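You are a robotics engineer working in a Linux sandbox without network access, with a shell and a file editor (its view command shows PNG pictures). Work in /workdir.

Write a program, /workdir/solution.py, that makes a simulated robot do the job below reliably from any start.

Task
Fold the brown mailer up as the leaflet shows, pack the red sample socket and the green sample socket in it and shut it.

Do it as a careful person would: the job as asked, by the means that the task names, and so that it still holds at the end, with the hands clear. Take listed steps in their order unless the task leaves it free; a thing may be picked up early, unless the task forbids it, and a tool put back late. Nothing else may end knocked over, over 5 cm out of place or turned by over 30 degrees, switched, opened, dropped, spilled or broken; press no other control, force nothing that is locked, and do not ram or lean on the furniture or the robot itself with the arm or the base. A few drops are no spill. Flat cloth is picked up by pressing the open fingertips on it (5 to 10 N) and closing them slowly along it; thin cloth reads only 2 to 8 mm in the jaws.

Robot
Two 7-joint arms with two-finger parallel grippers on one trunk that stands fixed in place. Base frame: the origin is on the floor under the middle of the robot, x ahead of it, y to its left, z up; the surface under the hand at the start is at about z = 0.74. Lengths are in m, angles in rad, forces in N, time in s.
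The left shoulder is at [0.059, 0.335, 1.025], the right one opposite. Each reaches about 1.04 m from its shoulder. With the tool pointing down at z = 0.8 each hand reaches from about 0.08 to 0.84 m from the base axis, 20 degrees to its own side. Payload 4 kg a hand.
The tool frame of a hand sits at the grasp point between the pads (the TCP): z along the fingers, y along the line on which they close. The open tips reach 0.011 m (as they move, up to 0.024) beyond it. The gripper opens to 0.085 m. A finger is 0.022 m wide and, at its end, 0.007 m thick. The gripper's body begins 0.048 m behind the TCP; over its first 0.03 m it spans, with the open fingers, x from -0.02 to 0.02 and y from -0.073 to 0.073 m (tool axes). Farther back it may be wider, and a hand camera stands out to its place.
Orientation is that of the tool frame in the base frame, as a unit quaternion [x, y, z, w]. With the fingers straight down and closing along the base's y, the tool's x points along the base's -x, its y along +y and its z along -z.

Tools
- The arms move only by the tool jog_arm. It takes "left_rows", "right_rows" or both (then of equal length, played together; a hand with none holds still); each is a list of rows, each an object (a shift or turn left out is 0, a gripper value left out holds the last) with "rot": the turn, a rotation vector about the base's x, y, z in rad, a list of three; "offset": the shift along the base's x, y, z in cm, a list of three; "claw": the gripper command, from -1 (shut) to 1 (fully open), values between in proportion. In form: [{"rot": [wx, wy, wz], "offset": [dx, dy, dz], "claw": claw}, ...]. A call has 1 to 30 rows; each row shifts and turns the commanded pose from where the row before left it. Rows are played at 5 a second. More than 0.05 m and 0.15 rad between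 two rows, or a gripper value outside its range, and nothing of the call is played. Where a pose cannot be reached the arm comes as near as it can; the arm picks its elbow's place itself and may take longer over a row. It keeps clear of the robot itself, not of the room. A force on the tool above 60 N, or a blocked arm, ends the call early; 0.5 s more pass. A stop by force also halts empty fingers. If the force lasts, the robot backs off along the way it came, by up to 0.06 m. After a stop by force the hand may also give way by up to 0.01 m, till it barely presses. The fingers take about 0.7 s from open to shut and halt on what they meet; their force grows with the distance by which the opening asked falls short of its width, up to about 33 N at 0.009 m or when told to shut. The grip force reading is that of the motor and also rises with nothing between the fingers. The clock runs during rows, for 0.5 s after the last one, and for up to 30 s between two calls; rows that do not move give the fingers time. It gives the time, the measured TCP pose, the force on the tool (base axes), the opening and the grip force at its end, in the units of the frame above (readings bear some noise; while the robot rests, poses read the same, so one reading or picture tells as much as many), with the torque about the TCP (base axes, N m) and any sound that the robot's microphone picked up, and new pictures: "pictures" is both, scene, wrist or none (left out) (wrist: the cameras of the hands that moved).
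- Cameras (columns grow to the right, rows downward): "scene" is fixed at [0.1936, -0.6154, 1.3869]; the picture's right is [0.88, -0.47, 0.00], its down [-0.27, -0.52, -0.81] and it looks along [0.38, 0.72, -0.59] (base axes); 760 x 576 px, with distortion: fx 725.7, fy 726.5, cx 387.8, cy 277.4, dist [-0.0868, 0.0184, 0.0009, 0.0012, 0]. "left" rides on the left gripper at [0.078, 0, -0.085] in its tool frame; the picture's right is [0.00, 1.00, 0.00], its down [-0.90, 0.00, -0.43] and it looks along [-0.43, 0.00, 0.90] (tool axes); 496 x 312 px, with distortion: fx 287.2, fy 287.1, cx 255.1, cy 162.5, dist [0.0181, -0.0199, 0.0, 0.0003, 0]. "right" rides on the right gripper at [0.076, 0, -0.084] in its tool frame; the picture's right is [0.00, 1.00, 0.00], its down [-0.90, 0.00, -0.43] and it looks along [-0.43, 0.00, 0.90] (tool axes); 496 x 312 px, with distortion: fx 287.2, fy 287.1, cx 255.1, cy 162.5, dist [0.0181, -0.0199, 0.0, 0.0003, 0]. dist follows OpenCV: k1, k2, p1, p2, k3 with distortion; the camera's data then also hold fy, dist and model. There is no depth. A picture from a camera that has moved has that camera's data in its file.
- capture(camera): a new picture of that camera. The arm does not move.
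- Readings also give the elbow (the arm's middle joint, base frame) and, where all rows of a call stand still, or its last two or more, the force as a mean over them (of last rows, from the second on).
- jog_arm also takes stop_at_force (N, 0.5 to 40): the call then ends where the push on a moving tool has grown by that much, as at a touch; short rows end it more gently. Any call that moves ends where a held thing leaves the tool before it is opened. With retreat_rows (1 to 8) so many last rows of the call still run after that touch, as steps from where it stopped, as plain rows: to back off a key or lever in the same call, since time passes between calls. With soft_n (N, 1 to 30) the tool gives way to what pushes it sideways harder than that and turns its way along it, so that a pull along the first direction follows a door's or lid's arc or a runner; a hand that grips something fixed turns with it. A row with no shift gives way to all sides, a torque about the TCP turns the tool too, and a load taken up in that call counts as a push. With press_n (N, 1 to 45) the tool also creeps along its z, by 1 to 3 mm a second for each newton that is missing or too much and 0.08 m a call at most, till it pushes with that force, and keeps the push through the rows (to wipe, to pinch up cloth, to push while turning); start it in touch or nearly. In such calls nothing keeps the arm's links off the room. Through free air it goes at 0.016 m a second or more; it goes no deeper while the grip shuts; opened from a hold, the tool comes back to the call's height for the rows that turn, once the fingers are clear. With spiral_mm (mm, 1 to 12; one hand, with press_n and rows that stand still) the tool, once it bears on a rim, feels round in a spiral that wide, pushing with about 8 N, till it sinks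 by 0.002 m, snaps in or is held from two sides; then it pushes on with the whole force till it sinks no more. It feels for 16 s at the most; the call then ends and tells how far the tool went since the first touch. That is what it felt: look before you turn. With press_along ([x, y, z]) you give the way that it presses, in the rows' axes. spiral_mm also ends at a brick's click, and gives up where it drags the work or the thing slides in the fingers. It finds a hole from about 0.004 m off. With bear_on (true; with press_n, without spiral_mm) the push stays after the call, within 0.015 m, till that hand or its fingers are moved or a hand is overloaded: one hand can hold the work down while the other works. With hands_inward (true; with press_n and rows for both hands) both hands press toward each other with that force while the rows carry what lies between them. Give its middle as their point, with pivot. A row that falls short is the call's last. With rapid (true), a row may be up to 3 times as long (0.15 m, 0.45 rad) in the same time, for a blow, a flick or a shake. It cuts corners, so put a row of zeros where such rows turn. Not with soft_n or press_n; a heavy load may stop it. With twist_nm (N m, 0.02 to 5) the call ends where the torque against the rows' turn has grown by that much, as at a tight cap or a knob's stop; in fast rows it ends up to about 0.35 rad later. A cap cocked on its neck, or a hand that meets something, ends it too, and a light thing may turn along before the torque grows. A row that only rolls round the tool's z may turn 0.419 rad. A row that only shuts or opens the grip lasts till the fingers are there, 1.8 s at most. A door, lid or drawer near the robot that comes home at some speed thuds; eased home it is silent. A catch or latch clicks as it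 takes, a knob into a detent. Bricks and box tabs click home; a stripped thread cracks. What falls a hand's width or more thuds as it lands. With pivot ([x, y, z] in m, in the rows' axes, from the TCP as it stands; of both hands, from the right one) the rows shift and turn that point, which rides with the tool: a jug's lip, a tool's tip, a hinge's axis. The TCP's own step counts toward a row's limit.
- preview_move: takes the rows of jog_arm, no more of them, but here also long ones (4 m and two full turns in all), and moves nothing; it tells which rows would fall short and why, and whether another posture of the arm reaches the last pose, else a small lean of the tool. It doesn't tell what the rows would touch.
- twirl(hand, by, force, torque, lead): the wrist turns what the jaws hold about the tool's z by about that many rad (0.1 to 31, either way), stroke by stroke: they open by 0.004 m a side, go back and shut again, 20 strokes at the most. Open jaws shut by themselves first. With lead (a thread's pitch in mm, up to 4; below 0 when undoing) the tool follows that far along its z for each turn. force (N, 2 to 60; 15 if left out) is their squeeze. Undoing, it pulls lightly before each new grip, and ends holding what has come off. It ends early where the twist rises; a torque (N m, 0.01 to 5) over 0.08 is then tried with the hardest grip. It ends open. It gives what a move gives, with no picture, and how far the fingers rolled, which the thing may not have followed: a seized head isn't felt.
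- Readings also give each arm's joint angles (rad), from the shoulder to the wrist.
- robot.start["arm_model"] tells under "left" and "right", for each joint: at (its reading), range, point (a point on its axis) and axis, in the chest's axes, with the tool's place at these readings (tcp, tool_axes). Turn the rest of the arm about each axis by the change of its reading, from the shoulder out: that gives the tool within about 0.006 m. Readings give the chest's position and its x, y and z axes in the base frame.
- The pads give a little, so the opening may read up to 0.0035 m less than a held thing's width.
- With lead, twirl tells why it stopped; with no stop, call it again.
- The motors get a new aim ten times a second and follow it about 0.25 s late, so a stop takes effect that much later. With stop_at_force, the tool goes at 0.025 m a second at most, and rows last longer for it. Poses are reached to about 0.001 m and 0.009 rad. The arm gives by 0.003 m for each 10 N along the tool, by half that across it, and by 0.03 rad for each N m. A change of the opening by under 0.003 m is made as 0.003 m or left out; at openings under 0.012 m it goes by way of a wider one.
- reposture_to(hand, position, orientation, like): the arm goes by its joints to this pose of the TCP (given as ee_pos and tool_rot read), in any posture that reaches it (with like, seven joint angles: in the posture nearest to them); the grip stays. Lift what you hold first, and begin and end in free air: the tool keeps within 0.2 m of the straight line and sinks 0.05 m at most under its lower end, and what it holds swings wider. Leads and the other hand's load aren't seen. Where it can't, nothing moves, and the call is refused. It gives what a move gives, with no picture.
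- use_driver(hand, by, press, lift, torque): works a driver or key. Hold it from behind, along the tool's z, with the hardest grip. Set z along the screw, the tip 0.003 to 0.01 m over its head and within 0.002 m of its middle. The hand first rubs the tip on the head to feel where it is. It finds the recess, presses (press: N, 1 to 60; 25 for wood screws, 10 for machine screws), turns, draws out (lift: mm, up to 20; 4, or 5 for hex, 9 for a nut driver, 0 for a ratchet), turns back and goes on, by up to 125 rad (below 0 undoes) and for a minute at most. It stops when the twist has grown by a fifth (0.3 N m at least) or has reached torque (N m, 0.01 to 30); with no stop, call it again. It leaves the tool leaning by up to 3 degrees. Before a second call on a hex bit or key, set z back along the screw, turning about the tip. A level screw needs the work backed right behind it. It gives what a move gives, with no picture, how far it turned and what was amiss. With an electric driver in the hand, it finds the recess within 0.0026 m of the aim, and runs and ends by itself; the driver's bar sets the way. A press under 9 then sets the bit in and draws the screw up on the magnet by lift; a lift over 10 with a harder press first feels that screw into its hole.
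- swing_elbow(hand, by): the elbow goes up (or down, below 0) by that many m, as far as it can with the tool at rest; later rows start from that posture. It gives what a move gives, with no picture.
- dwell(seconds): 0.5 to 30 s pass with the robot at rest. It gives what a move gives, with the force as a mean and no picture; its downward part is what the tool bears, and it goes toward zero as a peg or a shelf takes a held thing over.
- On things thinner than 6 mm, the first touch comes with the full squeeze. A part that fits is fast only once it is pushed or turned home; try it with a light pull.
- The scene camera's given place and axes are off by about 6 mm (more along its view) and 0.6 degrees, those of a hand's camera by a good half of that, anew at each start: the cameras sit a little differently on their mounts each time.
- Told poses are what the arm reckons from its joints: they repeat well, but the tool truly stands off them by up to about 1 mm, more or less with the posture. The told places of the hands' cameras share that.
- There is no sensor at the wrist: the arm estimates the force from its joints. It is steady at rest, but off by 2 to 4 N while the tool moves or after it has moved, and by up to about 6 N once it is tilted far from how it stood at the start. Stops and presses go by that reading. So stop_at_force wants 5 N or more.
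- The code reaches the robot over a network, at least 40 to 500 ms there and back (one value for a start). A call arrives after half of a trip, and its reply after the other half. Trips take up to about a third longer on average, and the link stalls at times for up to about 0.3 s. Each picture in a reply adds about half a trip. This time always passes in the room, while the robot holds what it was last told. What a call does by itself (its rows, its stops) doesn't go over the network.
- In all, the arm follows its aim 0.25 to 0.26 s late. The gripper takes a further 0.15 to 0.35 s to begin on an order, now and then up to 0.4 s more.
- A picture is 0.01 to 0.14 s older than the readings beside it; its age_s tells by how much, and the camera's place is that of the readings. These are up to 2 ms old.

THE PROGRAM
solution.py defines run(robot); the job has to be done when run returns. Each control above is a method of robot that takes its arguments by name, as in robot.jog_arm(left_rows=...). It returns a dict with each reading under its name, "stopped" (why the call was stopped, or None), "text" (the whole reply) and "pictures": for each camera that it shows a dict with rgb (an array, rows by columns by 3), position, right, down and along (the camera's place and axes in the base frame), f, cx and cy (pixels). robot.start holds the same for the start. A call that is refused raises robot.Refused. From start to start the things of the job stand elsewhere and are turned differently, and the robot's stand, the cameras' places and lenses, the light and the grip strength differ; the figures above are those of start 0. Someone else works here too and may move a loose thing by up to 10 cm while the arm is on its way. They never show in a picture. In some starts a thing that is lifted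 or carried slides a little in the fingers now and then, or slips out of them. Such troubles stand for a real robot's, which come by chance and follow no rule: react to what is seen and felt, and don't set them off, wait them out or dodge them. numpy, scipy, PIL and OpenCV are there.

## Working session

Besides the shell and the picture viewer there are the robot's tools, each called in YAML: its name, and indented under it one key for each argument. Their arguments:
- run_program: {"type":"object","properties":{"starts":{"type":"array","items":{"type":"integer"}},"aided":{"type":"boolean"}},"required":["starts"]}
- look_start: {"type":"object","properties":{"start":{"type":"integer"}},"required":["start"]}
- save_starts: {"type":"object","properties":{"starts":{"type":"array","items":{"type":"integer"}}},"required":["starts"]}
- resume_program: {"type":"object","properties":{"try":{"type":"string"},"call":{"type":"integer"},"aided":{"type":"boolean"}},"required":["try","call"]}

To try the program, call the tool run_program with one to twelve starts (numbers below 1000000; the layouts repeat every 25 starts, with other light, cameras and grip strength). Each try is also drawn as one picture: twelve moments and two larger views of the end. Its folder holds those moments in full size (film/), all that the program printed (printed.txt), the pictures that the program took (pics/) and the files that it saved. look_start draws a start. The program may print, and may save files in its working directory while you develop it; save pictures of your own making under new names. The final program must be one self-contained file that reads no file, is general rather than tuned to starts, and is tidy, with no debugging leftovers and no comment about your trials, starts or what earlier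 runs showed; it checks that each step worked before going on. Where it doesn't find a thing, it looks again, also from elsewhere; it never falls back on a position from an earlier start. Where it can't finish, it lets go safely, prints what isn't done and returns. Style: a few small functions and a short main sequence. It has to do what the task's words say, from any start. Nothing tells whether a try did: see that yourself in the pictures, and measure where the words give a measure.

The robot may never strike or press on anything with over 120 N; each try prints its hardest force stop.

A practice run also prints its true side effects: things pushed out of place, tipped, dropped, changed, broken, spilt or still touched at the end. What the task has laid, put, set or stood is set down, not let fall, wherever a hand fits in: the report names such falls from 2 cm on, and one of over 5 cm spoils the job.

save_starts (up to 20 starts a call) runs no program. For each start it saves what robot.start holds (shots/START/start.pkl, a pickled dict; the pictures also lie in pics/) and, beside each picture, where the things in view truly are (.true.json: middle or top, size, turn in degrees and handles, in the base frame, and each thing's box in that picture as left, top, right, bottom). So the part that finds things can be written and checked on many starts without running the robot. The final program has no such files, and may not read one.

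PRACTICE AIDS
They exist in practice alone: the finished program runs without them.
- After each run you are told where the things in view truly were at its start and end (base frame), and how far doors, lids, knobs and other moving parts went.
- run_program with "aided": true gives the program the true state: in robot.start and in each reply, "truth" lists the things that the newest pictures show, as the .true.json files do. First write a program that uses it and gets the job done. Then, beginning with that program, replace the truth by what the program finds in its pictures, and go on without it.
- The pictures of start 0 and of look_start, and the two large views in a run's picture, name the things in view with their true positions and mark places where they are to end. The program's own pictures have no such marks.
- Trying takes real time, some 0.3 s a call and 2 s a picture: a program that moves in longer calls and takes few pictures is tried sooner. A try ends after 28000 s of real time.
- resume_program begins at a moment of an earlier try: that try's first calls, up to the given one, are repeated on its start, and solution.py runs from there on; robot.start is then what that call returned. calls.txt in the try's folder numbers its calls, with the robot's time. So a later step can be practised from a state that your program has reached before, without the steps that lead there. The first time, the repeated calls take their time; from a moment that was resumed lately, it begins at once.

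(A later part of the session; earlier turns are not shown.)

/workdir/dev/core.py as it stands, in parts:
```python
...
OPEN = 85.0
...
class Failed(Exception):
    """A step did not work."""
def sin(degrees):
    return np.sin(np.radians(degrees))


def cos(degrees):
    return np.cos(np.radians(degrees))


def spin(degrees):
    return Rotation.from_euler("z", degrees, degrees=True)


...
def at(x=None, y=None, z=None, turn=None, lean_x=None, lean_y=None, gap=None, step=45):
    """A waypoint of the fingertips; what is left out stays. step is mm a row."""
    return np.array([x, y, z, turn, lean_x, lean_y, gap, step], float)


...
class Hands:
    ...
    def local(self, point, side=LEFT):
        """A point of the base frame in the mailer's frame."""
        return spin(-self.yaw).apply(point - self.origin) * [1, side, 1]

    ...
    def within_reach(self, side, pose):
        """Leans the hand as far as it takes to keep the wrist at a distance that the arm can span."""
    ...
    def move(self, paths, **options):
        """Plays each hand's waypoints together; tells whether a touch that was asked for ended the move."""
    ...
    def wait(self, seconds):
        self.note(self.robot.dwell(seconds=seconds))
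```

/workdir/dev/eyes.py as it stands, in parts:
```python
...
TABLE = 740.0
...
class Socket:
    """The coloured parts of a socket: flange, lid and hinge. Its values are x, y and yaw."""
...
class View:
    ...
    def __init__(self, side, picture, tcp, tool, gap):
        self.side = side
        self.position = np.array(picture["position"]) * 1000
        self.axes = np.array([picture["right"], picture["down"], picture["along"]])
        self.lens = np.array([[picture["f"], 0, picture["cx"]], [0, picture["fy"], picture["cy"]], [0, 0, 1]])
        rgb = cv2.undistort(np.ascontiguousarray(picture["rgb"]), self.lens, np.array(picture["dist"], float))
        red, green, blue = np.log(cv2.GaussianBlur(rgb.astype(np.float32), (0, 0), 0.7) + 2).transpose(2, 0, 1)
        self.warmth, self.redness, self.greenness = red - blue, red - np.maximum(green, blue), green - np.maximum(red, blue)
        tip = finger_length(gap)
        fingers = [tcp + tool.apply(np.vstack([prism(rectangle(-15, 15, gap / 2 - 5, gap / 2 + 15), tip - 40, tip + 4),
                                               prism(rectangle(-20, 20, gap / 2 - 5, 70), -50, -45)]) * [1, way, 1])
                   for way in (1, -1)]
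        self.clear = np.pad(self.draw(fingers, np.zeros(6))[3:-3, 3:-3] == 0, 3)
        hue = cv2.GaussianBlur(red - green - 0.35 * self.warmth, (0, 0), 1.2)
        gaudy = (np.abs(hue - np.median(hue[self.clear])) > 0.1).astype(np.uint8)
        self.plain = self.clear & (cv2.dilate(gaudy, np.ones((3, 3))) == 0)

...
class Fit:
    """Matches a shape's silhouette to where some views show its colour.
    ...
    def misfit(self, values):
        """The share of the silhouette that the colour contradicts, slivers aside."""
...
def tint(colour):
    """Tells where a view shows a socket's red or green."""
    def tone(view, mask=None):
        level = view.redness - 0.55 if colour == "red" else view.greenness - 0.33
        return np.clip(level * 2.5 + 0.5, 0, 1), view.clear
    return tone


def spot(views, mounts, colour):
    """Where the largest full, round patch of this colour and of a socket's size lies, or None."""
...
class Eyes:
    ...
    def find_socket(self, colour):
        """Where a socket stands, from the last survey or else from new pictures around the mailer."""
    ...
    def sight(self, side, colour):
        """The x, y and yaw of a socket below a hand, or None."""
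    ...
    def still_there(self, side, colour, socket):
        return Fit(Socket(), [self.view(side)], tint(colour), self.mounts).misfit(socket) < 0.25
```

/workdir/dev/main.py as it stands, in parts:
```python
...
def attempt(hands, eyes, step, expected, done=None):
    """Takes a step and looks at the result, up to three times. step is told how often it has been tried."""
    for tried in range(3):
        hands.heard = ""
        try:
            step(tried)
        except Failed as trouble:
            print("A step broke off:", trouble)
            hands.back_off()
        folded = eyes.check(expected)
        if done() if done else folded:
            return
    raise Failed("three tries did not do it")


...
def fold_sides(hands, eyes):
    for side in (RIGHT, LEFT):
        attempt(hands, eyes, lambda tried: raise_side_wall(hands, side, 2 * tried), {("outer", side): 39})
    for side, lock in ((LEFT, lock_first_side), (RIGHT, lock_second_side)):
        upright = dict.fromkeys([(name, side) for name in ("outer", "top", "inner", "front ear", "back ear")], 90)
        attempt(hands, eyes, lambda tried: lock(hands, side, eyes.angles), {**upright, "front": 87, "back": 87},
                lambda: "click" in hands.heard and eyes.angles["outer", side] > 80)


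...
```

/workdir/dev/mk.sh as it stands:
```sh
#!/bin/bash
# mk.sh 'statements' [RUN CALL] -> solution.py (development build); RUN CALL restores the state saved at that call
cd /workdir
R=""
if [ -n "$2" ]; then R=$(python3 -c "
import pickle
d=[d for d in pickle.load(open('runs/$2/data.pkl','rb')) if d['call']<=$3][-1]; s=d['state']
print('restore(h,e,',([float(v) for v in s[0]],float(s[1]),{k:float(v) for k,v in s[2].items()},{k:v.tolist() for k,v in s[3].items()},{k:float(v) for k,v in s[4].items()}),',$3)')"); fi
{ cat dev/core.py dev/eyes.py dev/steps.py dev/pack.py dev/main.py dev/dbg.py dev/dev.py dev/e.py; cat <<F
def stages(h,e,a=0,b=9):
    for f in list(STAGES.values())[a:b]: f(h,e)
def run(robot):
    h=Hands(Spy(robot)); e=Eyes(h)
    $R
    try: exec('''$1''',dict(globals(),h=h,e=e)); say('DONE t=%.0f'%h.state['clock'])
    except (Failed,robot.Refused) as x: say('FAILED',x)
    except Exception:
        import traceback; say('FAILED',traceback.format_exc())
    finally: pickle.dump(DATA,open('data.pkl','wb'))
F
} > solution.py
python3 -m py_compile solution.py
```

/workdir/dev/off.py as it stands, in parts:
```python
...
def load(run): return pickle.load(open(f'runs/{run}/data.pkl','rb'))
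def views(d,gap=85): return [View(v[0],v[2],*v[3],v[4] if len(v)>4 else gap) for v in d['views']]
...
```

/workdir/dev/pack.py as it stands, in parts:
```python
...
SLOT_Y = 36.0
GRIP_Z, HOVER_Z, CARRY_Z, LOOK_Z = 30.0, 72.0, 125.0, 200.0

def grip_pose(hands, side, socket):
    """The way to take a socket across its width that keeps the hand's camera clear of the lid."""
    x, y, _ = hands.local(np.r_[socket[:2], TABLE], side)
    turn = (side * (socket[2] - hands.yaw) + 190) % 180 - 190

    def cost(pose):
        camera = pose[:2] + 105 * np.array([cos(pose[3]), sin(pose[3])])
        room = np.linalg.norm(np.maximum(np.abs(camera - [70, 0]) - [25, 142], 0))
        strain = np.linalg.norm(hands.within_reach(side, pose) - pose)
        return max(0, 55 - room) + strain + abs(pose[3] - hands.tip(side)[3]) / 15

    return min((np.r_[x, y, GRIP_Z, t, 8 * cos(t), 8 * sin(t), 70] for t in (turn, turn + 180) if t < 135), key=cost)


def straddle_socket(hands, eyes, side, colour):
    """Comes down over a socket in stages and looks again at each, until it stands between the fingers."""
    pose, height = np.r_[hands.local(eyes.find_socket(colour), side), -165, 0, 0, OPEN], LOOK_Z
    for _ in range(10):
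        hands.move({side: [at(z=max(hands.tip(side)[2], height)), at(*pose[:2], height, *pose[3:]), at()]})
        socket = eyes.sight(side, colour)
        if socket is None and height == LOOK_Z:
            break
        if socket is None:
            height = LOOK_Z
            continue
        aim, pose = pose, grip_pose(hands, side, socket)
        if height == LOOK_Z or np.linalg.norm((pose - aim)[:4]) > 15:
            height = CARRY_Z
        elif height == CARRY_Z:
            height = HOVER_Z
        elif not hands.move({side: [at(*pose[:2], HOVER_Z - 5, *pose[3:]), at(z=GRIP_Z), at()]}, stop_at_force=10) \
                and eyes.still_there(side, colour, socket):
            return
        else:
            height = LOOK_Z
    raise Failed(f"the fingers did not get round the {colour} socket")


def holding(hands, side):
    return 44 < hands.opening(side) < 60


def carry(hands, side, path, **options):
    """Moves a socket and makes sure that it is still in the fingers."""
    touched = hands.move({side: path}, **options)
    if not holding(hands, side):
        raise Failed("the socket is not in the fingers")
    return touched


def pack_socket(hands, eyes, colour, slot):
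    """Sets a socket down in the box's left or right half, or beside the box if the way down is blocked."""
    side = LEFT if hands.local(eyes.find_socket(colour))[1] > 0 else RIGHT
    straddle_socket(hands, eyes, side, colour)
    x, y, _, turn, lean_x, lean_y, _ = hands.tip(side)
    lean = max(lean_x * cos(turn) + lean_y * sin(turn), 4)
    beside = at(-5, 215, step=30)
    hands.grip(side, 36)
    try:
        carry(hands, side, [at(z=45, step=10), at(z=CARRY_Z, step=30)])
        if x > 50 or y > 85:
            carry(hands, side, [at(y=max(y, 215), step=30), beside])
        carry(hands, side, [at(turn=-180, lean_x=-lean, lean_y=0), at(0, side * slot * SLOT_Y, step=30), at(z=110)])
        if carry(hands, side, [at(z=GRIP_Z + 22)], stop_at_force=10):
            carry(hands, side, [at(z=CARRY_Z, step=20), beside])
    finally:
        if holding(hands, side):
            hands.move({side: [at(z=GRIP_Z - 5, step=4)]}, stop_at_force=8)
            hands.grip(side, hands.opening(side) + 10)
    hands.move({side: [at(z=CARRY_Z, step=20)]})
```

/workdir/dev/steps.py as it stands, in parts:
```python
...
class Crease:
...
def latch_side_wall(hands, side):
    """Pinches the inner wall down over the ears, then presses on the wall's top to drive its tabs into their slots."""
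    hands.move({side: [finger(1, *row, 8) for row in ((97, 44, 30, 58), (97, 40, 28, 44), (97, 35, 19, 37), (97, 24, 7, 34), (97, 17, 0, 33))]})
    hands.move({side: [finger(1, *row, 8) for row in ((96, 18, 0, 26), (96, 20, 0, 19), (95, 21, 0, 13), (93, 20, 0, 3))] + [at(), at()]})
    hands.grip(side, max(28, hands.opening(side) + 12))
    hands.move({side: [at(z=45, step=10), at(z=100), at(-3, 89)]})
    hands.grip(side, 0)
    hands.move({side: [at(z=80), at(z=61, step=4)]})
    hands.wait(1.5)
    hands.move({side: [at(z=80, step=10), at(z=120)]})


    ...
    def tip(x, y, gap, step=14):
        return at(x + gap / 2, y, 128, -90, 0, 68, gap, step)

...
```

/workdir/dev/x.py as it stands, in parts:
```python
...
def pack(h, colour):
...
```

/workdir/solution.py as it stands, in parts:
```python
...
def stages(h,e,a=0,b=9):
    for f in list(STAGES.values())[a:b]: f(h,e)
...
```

```bash
cd /workdir; sed -n '/still True/,/LOOK/p' runs/038_start119/log.txt | cut -c1-130 | head -16; for r in 101 110 118 121 124 127; do grep -B1 -E "grip(59|60|61)" runs/038_start$r/log.txt | grep -v -e grip -e '--' | cut -c1-100; done
```

```text
SIGHT still True 0.00 (652,166) e(-4.8,0.2,180)
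#24 grip36 t=35 l(245,132,27) F(-1,0,1) j61,75 o50.0 M(1,-1,1|1,0) 
#25  t=37 l(245,133,127) F(1,2,-2) j73,78 o50.0 M(1,-1,1|1,0) 
#26  t=40 l(-6,215,129) F(1,2,-1) j47,68 o50.0 M(1,-1,1|1,0) 
#27  t=44 l(-0,37,113) F(-0,1,0) j45,110 o50.0 M(1,-1,1|1,0) 
#28  t=47 l(-0,37,55) F(0,-0,0) j36,104 o50.0 M(1,-1,1|1,0) 
#29 socket t=50 l(0,37,30) F(0,2,7) j32,101 o50.0 M(1,-1,1|1,0) 
#30 grip60 t=52 l(0,37,32) F(1,1,2) j32,101 M(1,-1,1|1,0) 
#31 socket t=53 l(-0,37,126) F(1,3,-0) j46,110 M(1,-1,1|1,0) 
#32  t=56 l(-9,151,251) F(0,2,-0) j56,154 r(-10,151,250) F(2,-0,3) j56,140 M(1,-1,1|1,0) 
#35  t=62 l(-10,149,251) F(1,1,-1) j59,-14 r(-10,152,249) F(2,-0,1) j58,-16 M(1,-1,1|1,0) 
LOOK #37 pack_socket red (415,23,3) e(-0,1,-1.0)
SIGHT still True 0.01 (538,-291) e(-1.8,0.6,179)
#49 grip36 t=82 r(106,322,25) F(1,2,2) j45,58 o50.0 M(0,-1,1|1,0) 
#50  t=84 r(106,322,127) F(-0,2,-1) j59,65 o50.0 M(0,-1,1|1,0) 
#51  t=86 r(-6,216,126) F(1,1,0) j54,46 o50.0 M(0,-1,1|1,0) 
#26 socket t=45 l(-1,36,31) F(-0,-0,5) j22,113 o49.9 M(-0,-0,1|0,0) 
#27 socket t=68 l(-1,35,29) F(-1,1,5) j44,108 o49.9 M(-1,-2,1|0,0) 
#39 socket t=83 l(-0,37,29) F(-1,0,1) j48,69 o49.9 M(0,1,1|1,0) stopped in row 7 (left hand): the fo
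#73 socket t=148 r(-3,36,29) F(1,0,-0) j32,107 o49.9 M(0,1,1|1,0) stopped in row 7 (right hand): the
#31 socket t=73 l(1,35,30) F(1,-1,3) j54,85 o50.6 M(-1,1,1|0,0) 
#53 socket t=116 r(0,36,27) F(1,-1,3) j47,115 o49.9 M(-1,1,1|0,0) 
#38 socket t=63 l(2,36,27) F(-1,-1,4) j28,108 o50.0 M(0,0,1|-0,0) 
#60 socket t=103 r(3,38,30) F(0,2,4) j43,114 o50.0 M(0,0,1|-0,0) 
#29 socket t=49 l(0,36,30) F(-0,1,3) j48,90 o49.9 M(-1,-1,1|-0,0) 
```

```bash
cd /workdir; python3 - <<'E'
s=open('dev/eyes.py').read()
s=s.replace('''        self.warmth, self.redness, self.greenness = red - blue, red - np.maximum(green, blue), green - np.maximum(red, blue)
''','''        self.warmth = red - blue
        self.tints = {"red": red - green - 0.8 * np.abs(green - blue), "green": np.minimum(green - red, green - blue + 0.3)}
''')
s=s.replace('''        level = view.redness - 0.55 if colour == "red" else view.greenness - 0.33
        return np.clip(level * 2.5 + 0.5, 0, 1), view.clear''','''        level = view.tints[colour] - np.percentile(view.tints[colour][view.clear], 65)
        return np.clip((level - {"red": 0.33, "green": 0.25}[colour]) * 4 + 0.5, 0, 1), view.clear''')
open('dev/eyes.py','w').write(s)
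E
cat > /tmp/p6.py <<'E'
exec(open('/workdir/dev/off.py').read())
import glob
class E(Eyes):
    def view(s,side): return s.v
for run in sorted(glob.glob('runs/038_*')):
    D=load(run[5:]); e=E(None); e.mounts=D[0]['state'][3]; out=[];seen=set()
    for d in D:
        for c in('red','green'):
            t=d['angles'].get(c+' sample socket')
            if not t: continue
            w0=np.r_[np.array(t['centre'][:2])*1000+5*np.array([cos(t['yaw']+90),sin(t['yaw']+90)]),t['yaw']+90]
            if d['tag']=='socket '+c:
                e.v=views(d)[0]; key=(c,round(e.v.position[2]/20),round(w0[0]/9))
                if key in seen: continue
                seen.add(key); w=e.sight(0,c)
                out.append('None' if w is None else '%s%.1f,%.1f,%.0f'%(c[0],*spin(-w0[2]).apply(np.r_[w[:2]-w0[:2],0])[:2],(w[2]-w0[2]+180)%360-180))
            elif d['tag']=='between '+c: out.append('b%.2f'%Fit(Socket(),views(d),tint(c),e.mounts).misfit(d['socket']))
            elif len(d['views'])>1:
                p=spot(views(d),e.mounts,c); out.append('[-]' if p is None else '[%.0f]'%np.linalg.norm(p[:2]-w0[:2]))
    print(run[9:],*out)
E
python3 /tmp/p6.py
```

```text
start101 [2] [4] r1.4,2.3,0 r0.3,0.5,-179 r-0.3,0.1,180 b0.01 [2] [4] g1.6,-0.3,-1 g0.1,1.1,179 g-0.3,1.4,180 [1] [4] g0.3,0.7,179 [2] [5] [2] [3]
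start103 [5] [7] r0.4,-0.6,-180 r0.2,-1.7,180 r-0.2,-2.2,180 [5] [9]
start110 [3] [4] r0.8,0.6,-0 r-2.3,1.1,-179 r-3.2,-0.2,-179 b0.09 [1] [0] g1.3,-1.2,0 g0.5,-1.3,-180 g-0.0,-2.0,-180 b0.13 [1] [3]
start118 [6] [5] [1] [4] r-0.3,0.6,180 r-0.7,-0.0,179 r-1.3,-0.1,179 b0.01 [2] [-] [1] [3] g-1.3,-0.4,-1 g-2.3,0.5,180 g-2.7,-0.1,179 b0.05 [2] [0]
start119 [3] [-] [-] [3] r-0.5,1.5,178 r-2.6,-0.3,179 r-3.3,0.2,180 b0.00 [3] [-] [-] [4] g1.8,-0.5,179 g0.3,0.8,179 g-0.1,0.3,179 b0.00 [0] [3]
start121 [15] [2] r0.6,-2.3,0 r2.6,-0.6,0 r3.1,-0.9,0 b0.05 [1] [1] g2.1,-0.3,0 g2.5,-0.8,0 g2.8,-0.7,0 b0.01 [3] [3]
start124 [2] [2] [1] [1] r0.2,1.7,-1 r-2.1,0.7,179 r-2.4,1.2,180 b0.05 [1] [3] g0.2,-0.7,-1 g-0.9,0.7,180 g-1.4,0.2,180 b0.04 [2] [2]
start127 [4] [2] [1] [1] r0.5,-1.9,0 r2.0,-0.6,-0 r2.6,-1.3,0 b0.05 [1] [2] g-0.9,1.6,1 g1.4,0.1,1 g1.7,1.1,0 [0] [1] [3] [2] [2] [2]
```

```bash
cd /workdir; python3 - <<'E'
s=open('dev/pack.py').read()
a=s.index('def grip_pose'); b=s.index('def holding')
s=s[:a]+'''def grip_pose(hands, side, socket, crosswise):
    """The way to take a socket, across its width or else its length, that keeps the hand's camera clear of the lid."""
    x, y, _ = hands.local(np.r_[socket[:2], TABLE], side)
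    turn = (side * (socket[2] - hands.yaw) + 90 * crosswise + 190) % 180 - 190

    def cost(pose):
        camera = pose[:2] + 105 * np.array([cos(pose[3]), sin(pose[3])])
        room = np.linalg.norm(np.maximum(np.abs(camera - [70, 0]) - [25, 142], 0))
        strain = np.linalg.norm(hands.within_reach(side, pose) - pose)
        return max(0, 55 - room) + strain + abs(pose[3] - hands.tip(side)[3]) / 15

    return min((np.r_[x, y, GRIP_Z + 8 * crosswise, t, 8 * cos(t), 8 * sin(t), 70] for t in (turn, turn + 180) if t < 135), key=cost)


def straddle_socket(hands, eyes, side, colour):
    """Comes down over a socket in stages and looks again at each, until it stands between the fingers.

    Tells whether it had to come crosswise, because something beside the socket was in the way."""
    pose, height, crosswise = np.r_[hands.local(eyes.find_socket(colour), side), -165, 0, 0, OPEN], LOOK_Z, False
    for _ in range(12):
        hands.move({side: [at(z=max(hands.tip(side)[2], height)), at(*pose[:2], height, *pose[3:]), at()]})
        socket = eyes.sight(side, colour)
        if socket is None and height == LOOK_Z:
            break
        if socket is None:
            height = LOOK_Z
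            continue
        aim, pose = pose, grip_pose(hands, side, socket, crosswise)
        if height == LOOK_Z or np.linalg.norm((pose - aim)[:4]) > 15:
            height = CARRY_Z
        elif height == CARRY_Z:
            height = HOVER_Z
        else:
            blocked = hands.move({side: [at(*pose[:2], HOVER_Z - 5, *pose[3:]), at(*pose), at()]}, stop_at_force=8)
            stayed = eyes.still_there(side, colour, socket)
            if stayed and not blocked:
                return crosswise
            height, crosswise = LOOK_Z, stayed != crosswise
    raise Failed(f"the fingers did not get round the {colour} socket")


'''+s[b:]
s=s.replace('''or beside the box if the way down is blocked."""''','''or beside the box to take it anew if it would not fit."""''')
s=s.replace("    straddle_socket(hands, eyes, side, colour)\n    x, y","    crosswise = straddle_socket(hands, eyes, side, colour)\n    x, y")
s=s.replace('''        carry(hands, side, [at(turn=-180, lean_x=-lean, lean_y=0), at(0, side * slot * SLOT_Y, step=30), at(z=110)])
        if carry(hands, side, [at(z=GRIP_Z + 22)], stop_at_force=10):
            carry(hands, side, [at(z=CARRY_Z, step=20), beside])
''','''        if not crosswise:
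            carry(hands, side, [at(turn=-180, lean_x=-lean, lean_y=0), at(0, side * slot * SLOT_Y, step=30), at(z=110)])
        if crosswise or carry(hands, side, [at(z=GRIP_Z + 22)], stop_at_force=10):
            carry(hands, side, [at(z=CARRY_Z, step=20), beside])
''').replace("at(z=GRIP_Z - 5, step=4)","at(z=GRIP_Z - 12, step=4)")
open('dev/pack.py','w').write(s)

s=open('dev/steps.py').read()
s=s.replace('''    hands.move({side: [at(z=80), at(z=61, step=4)]})
    hands.wait(1.5)
    hands.move({side: [at(z=80, step=10), at(z=120)]})
''','''    hands.move({side: [at(z=80)]})
    for x, depth in ((-3, 61), (-20, 57), (16, 57)):
        if hands.heard.count("click") < 2:
            hands.move({side: [at(x), at(z=depth, step=4)]})
            hands.wait(1.5)
            hands.move({side: [at(z=80, step=10)]})
    hands.move({side: [at(z=120)]})
''')
open('dev/steps.py','w').write(s)
s=open('dev/main.py').read()
s=s.replace('up to three times','up to four times').replace('for tried in range(3)','for tried in range(4)').replace('three tries','four tries')
s=s.replace('''        upright = dict.fromkeys([(name, side) for name in ("outer", "top", "inner", "front ear", "back ear")], 90)
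        attempt(hands, eyes, lambda tried: lock(hands, side, eyes.angles), {**upright, "front": 87, "back": 87},
                lambda: "click" in hands.heard and eyes.angles["outer", side] > 80)''','''        upright = ["front", "back"] + [(name, side) for name in ("outer", "top", "inner", "front ear", "back ear")]
        attempt(hands, eyes, lambda tried: lock(hands, side, eyes.angles), dict.fromkeys(upright, 88))''')
open('dev/main.py','w').write(s)
E
dev/mk.sh 'stages(h,e)'
```

```text
(no output)
```

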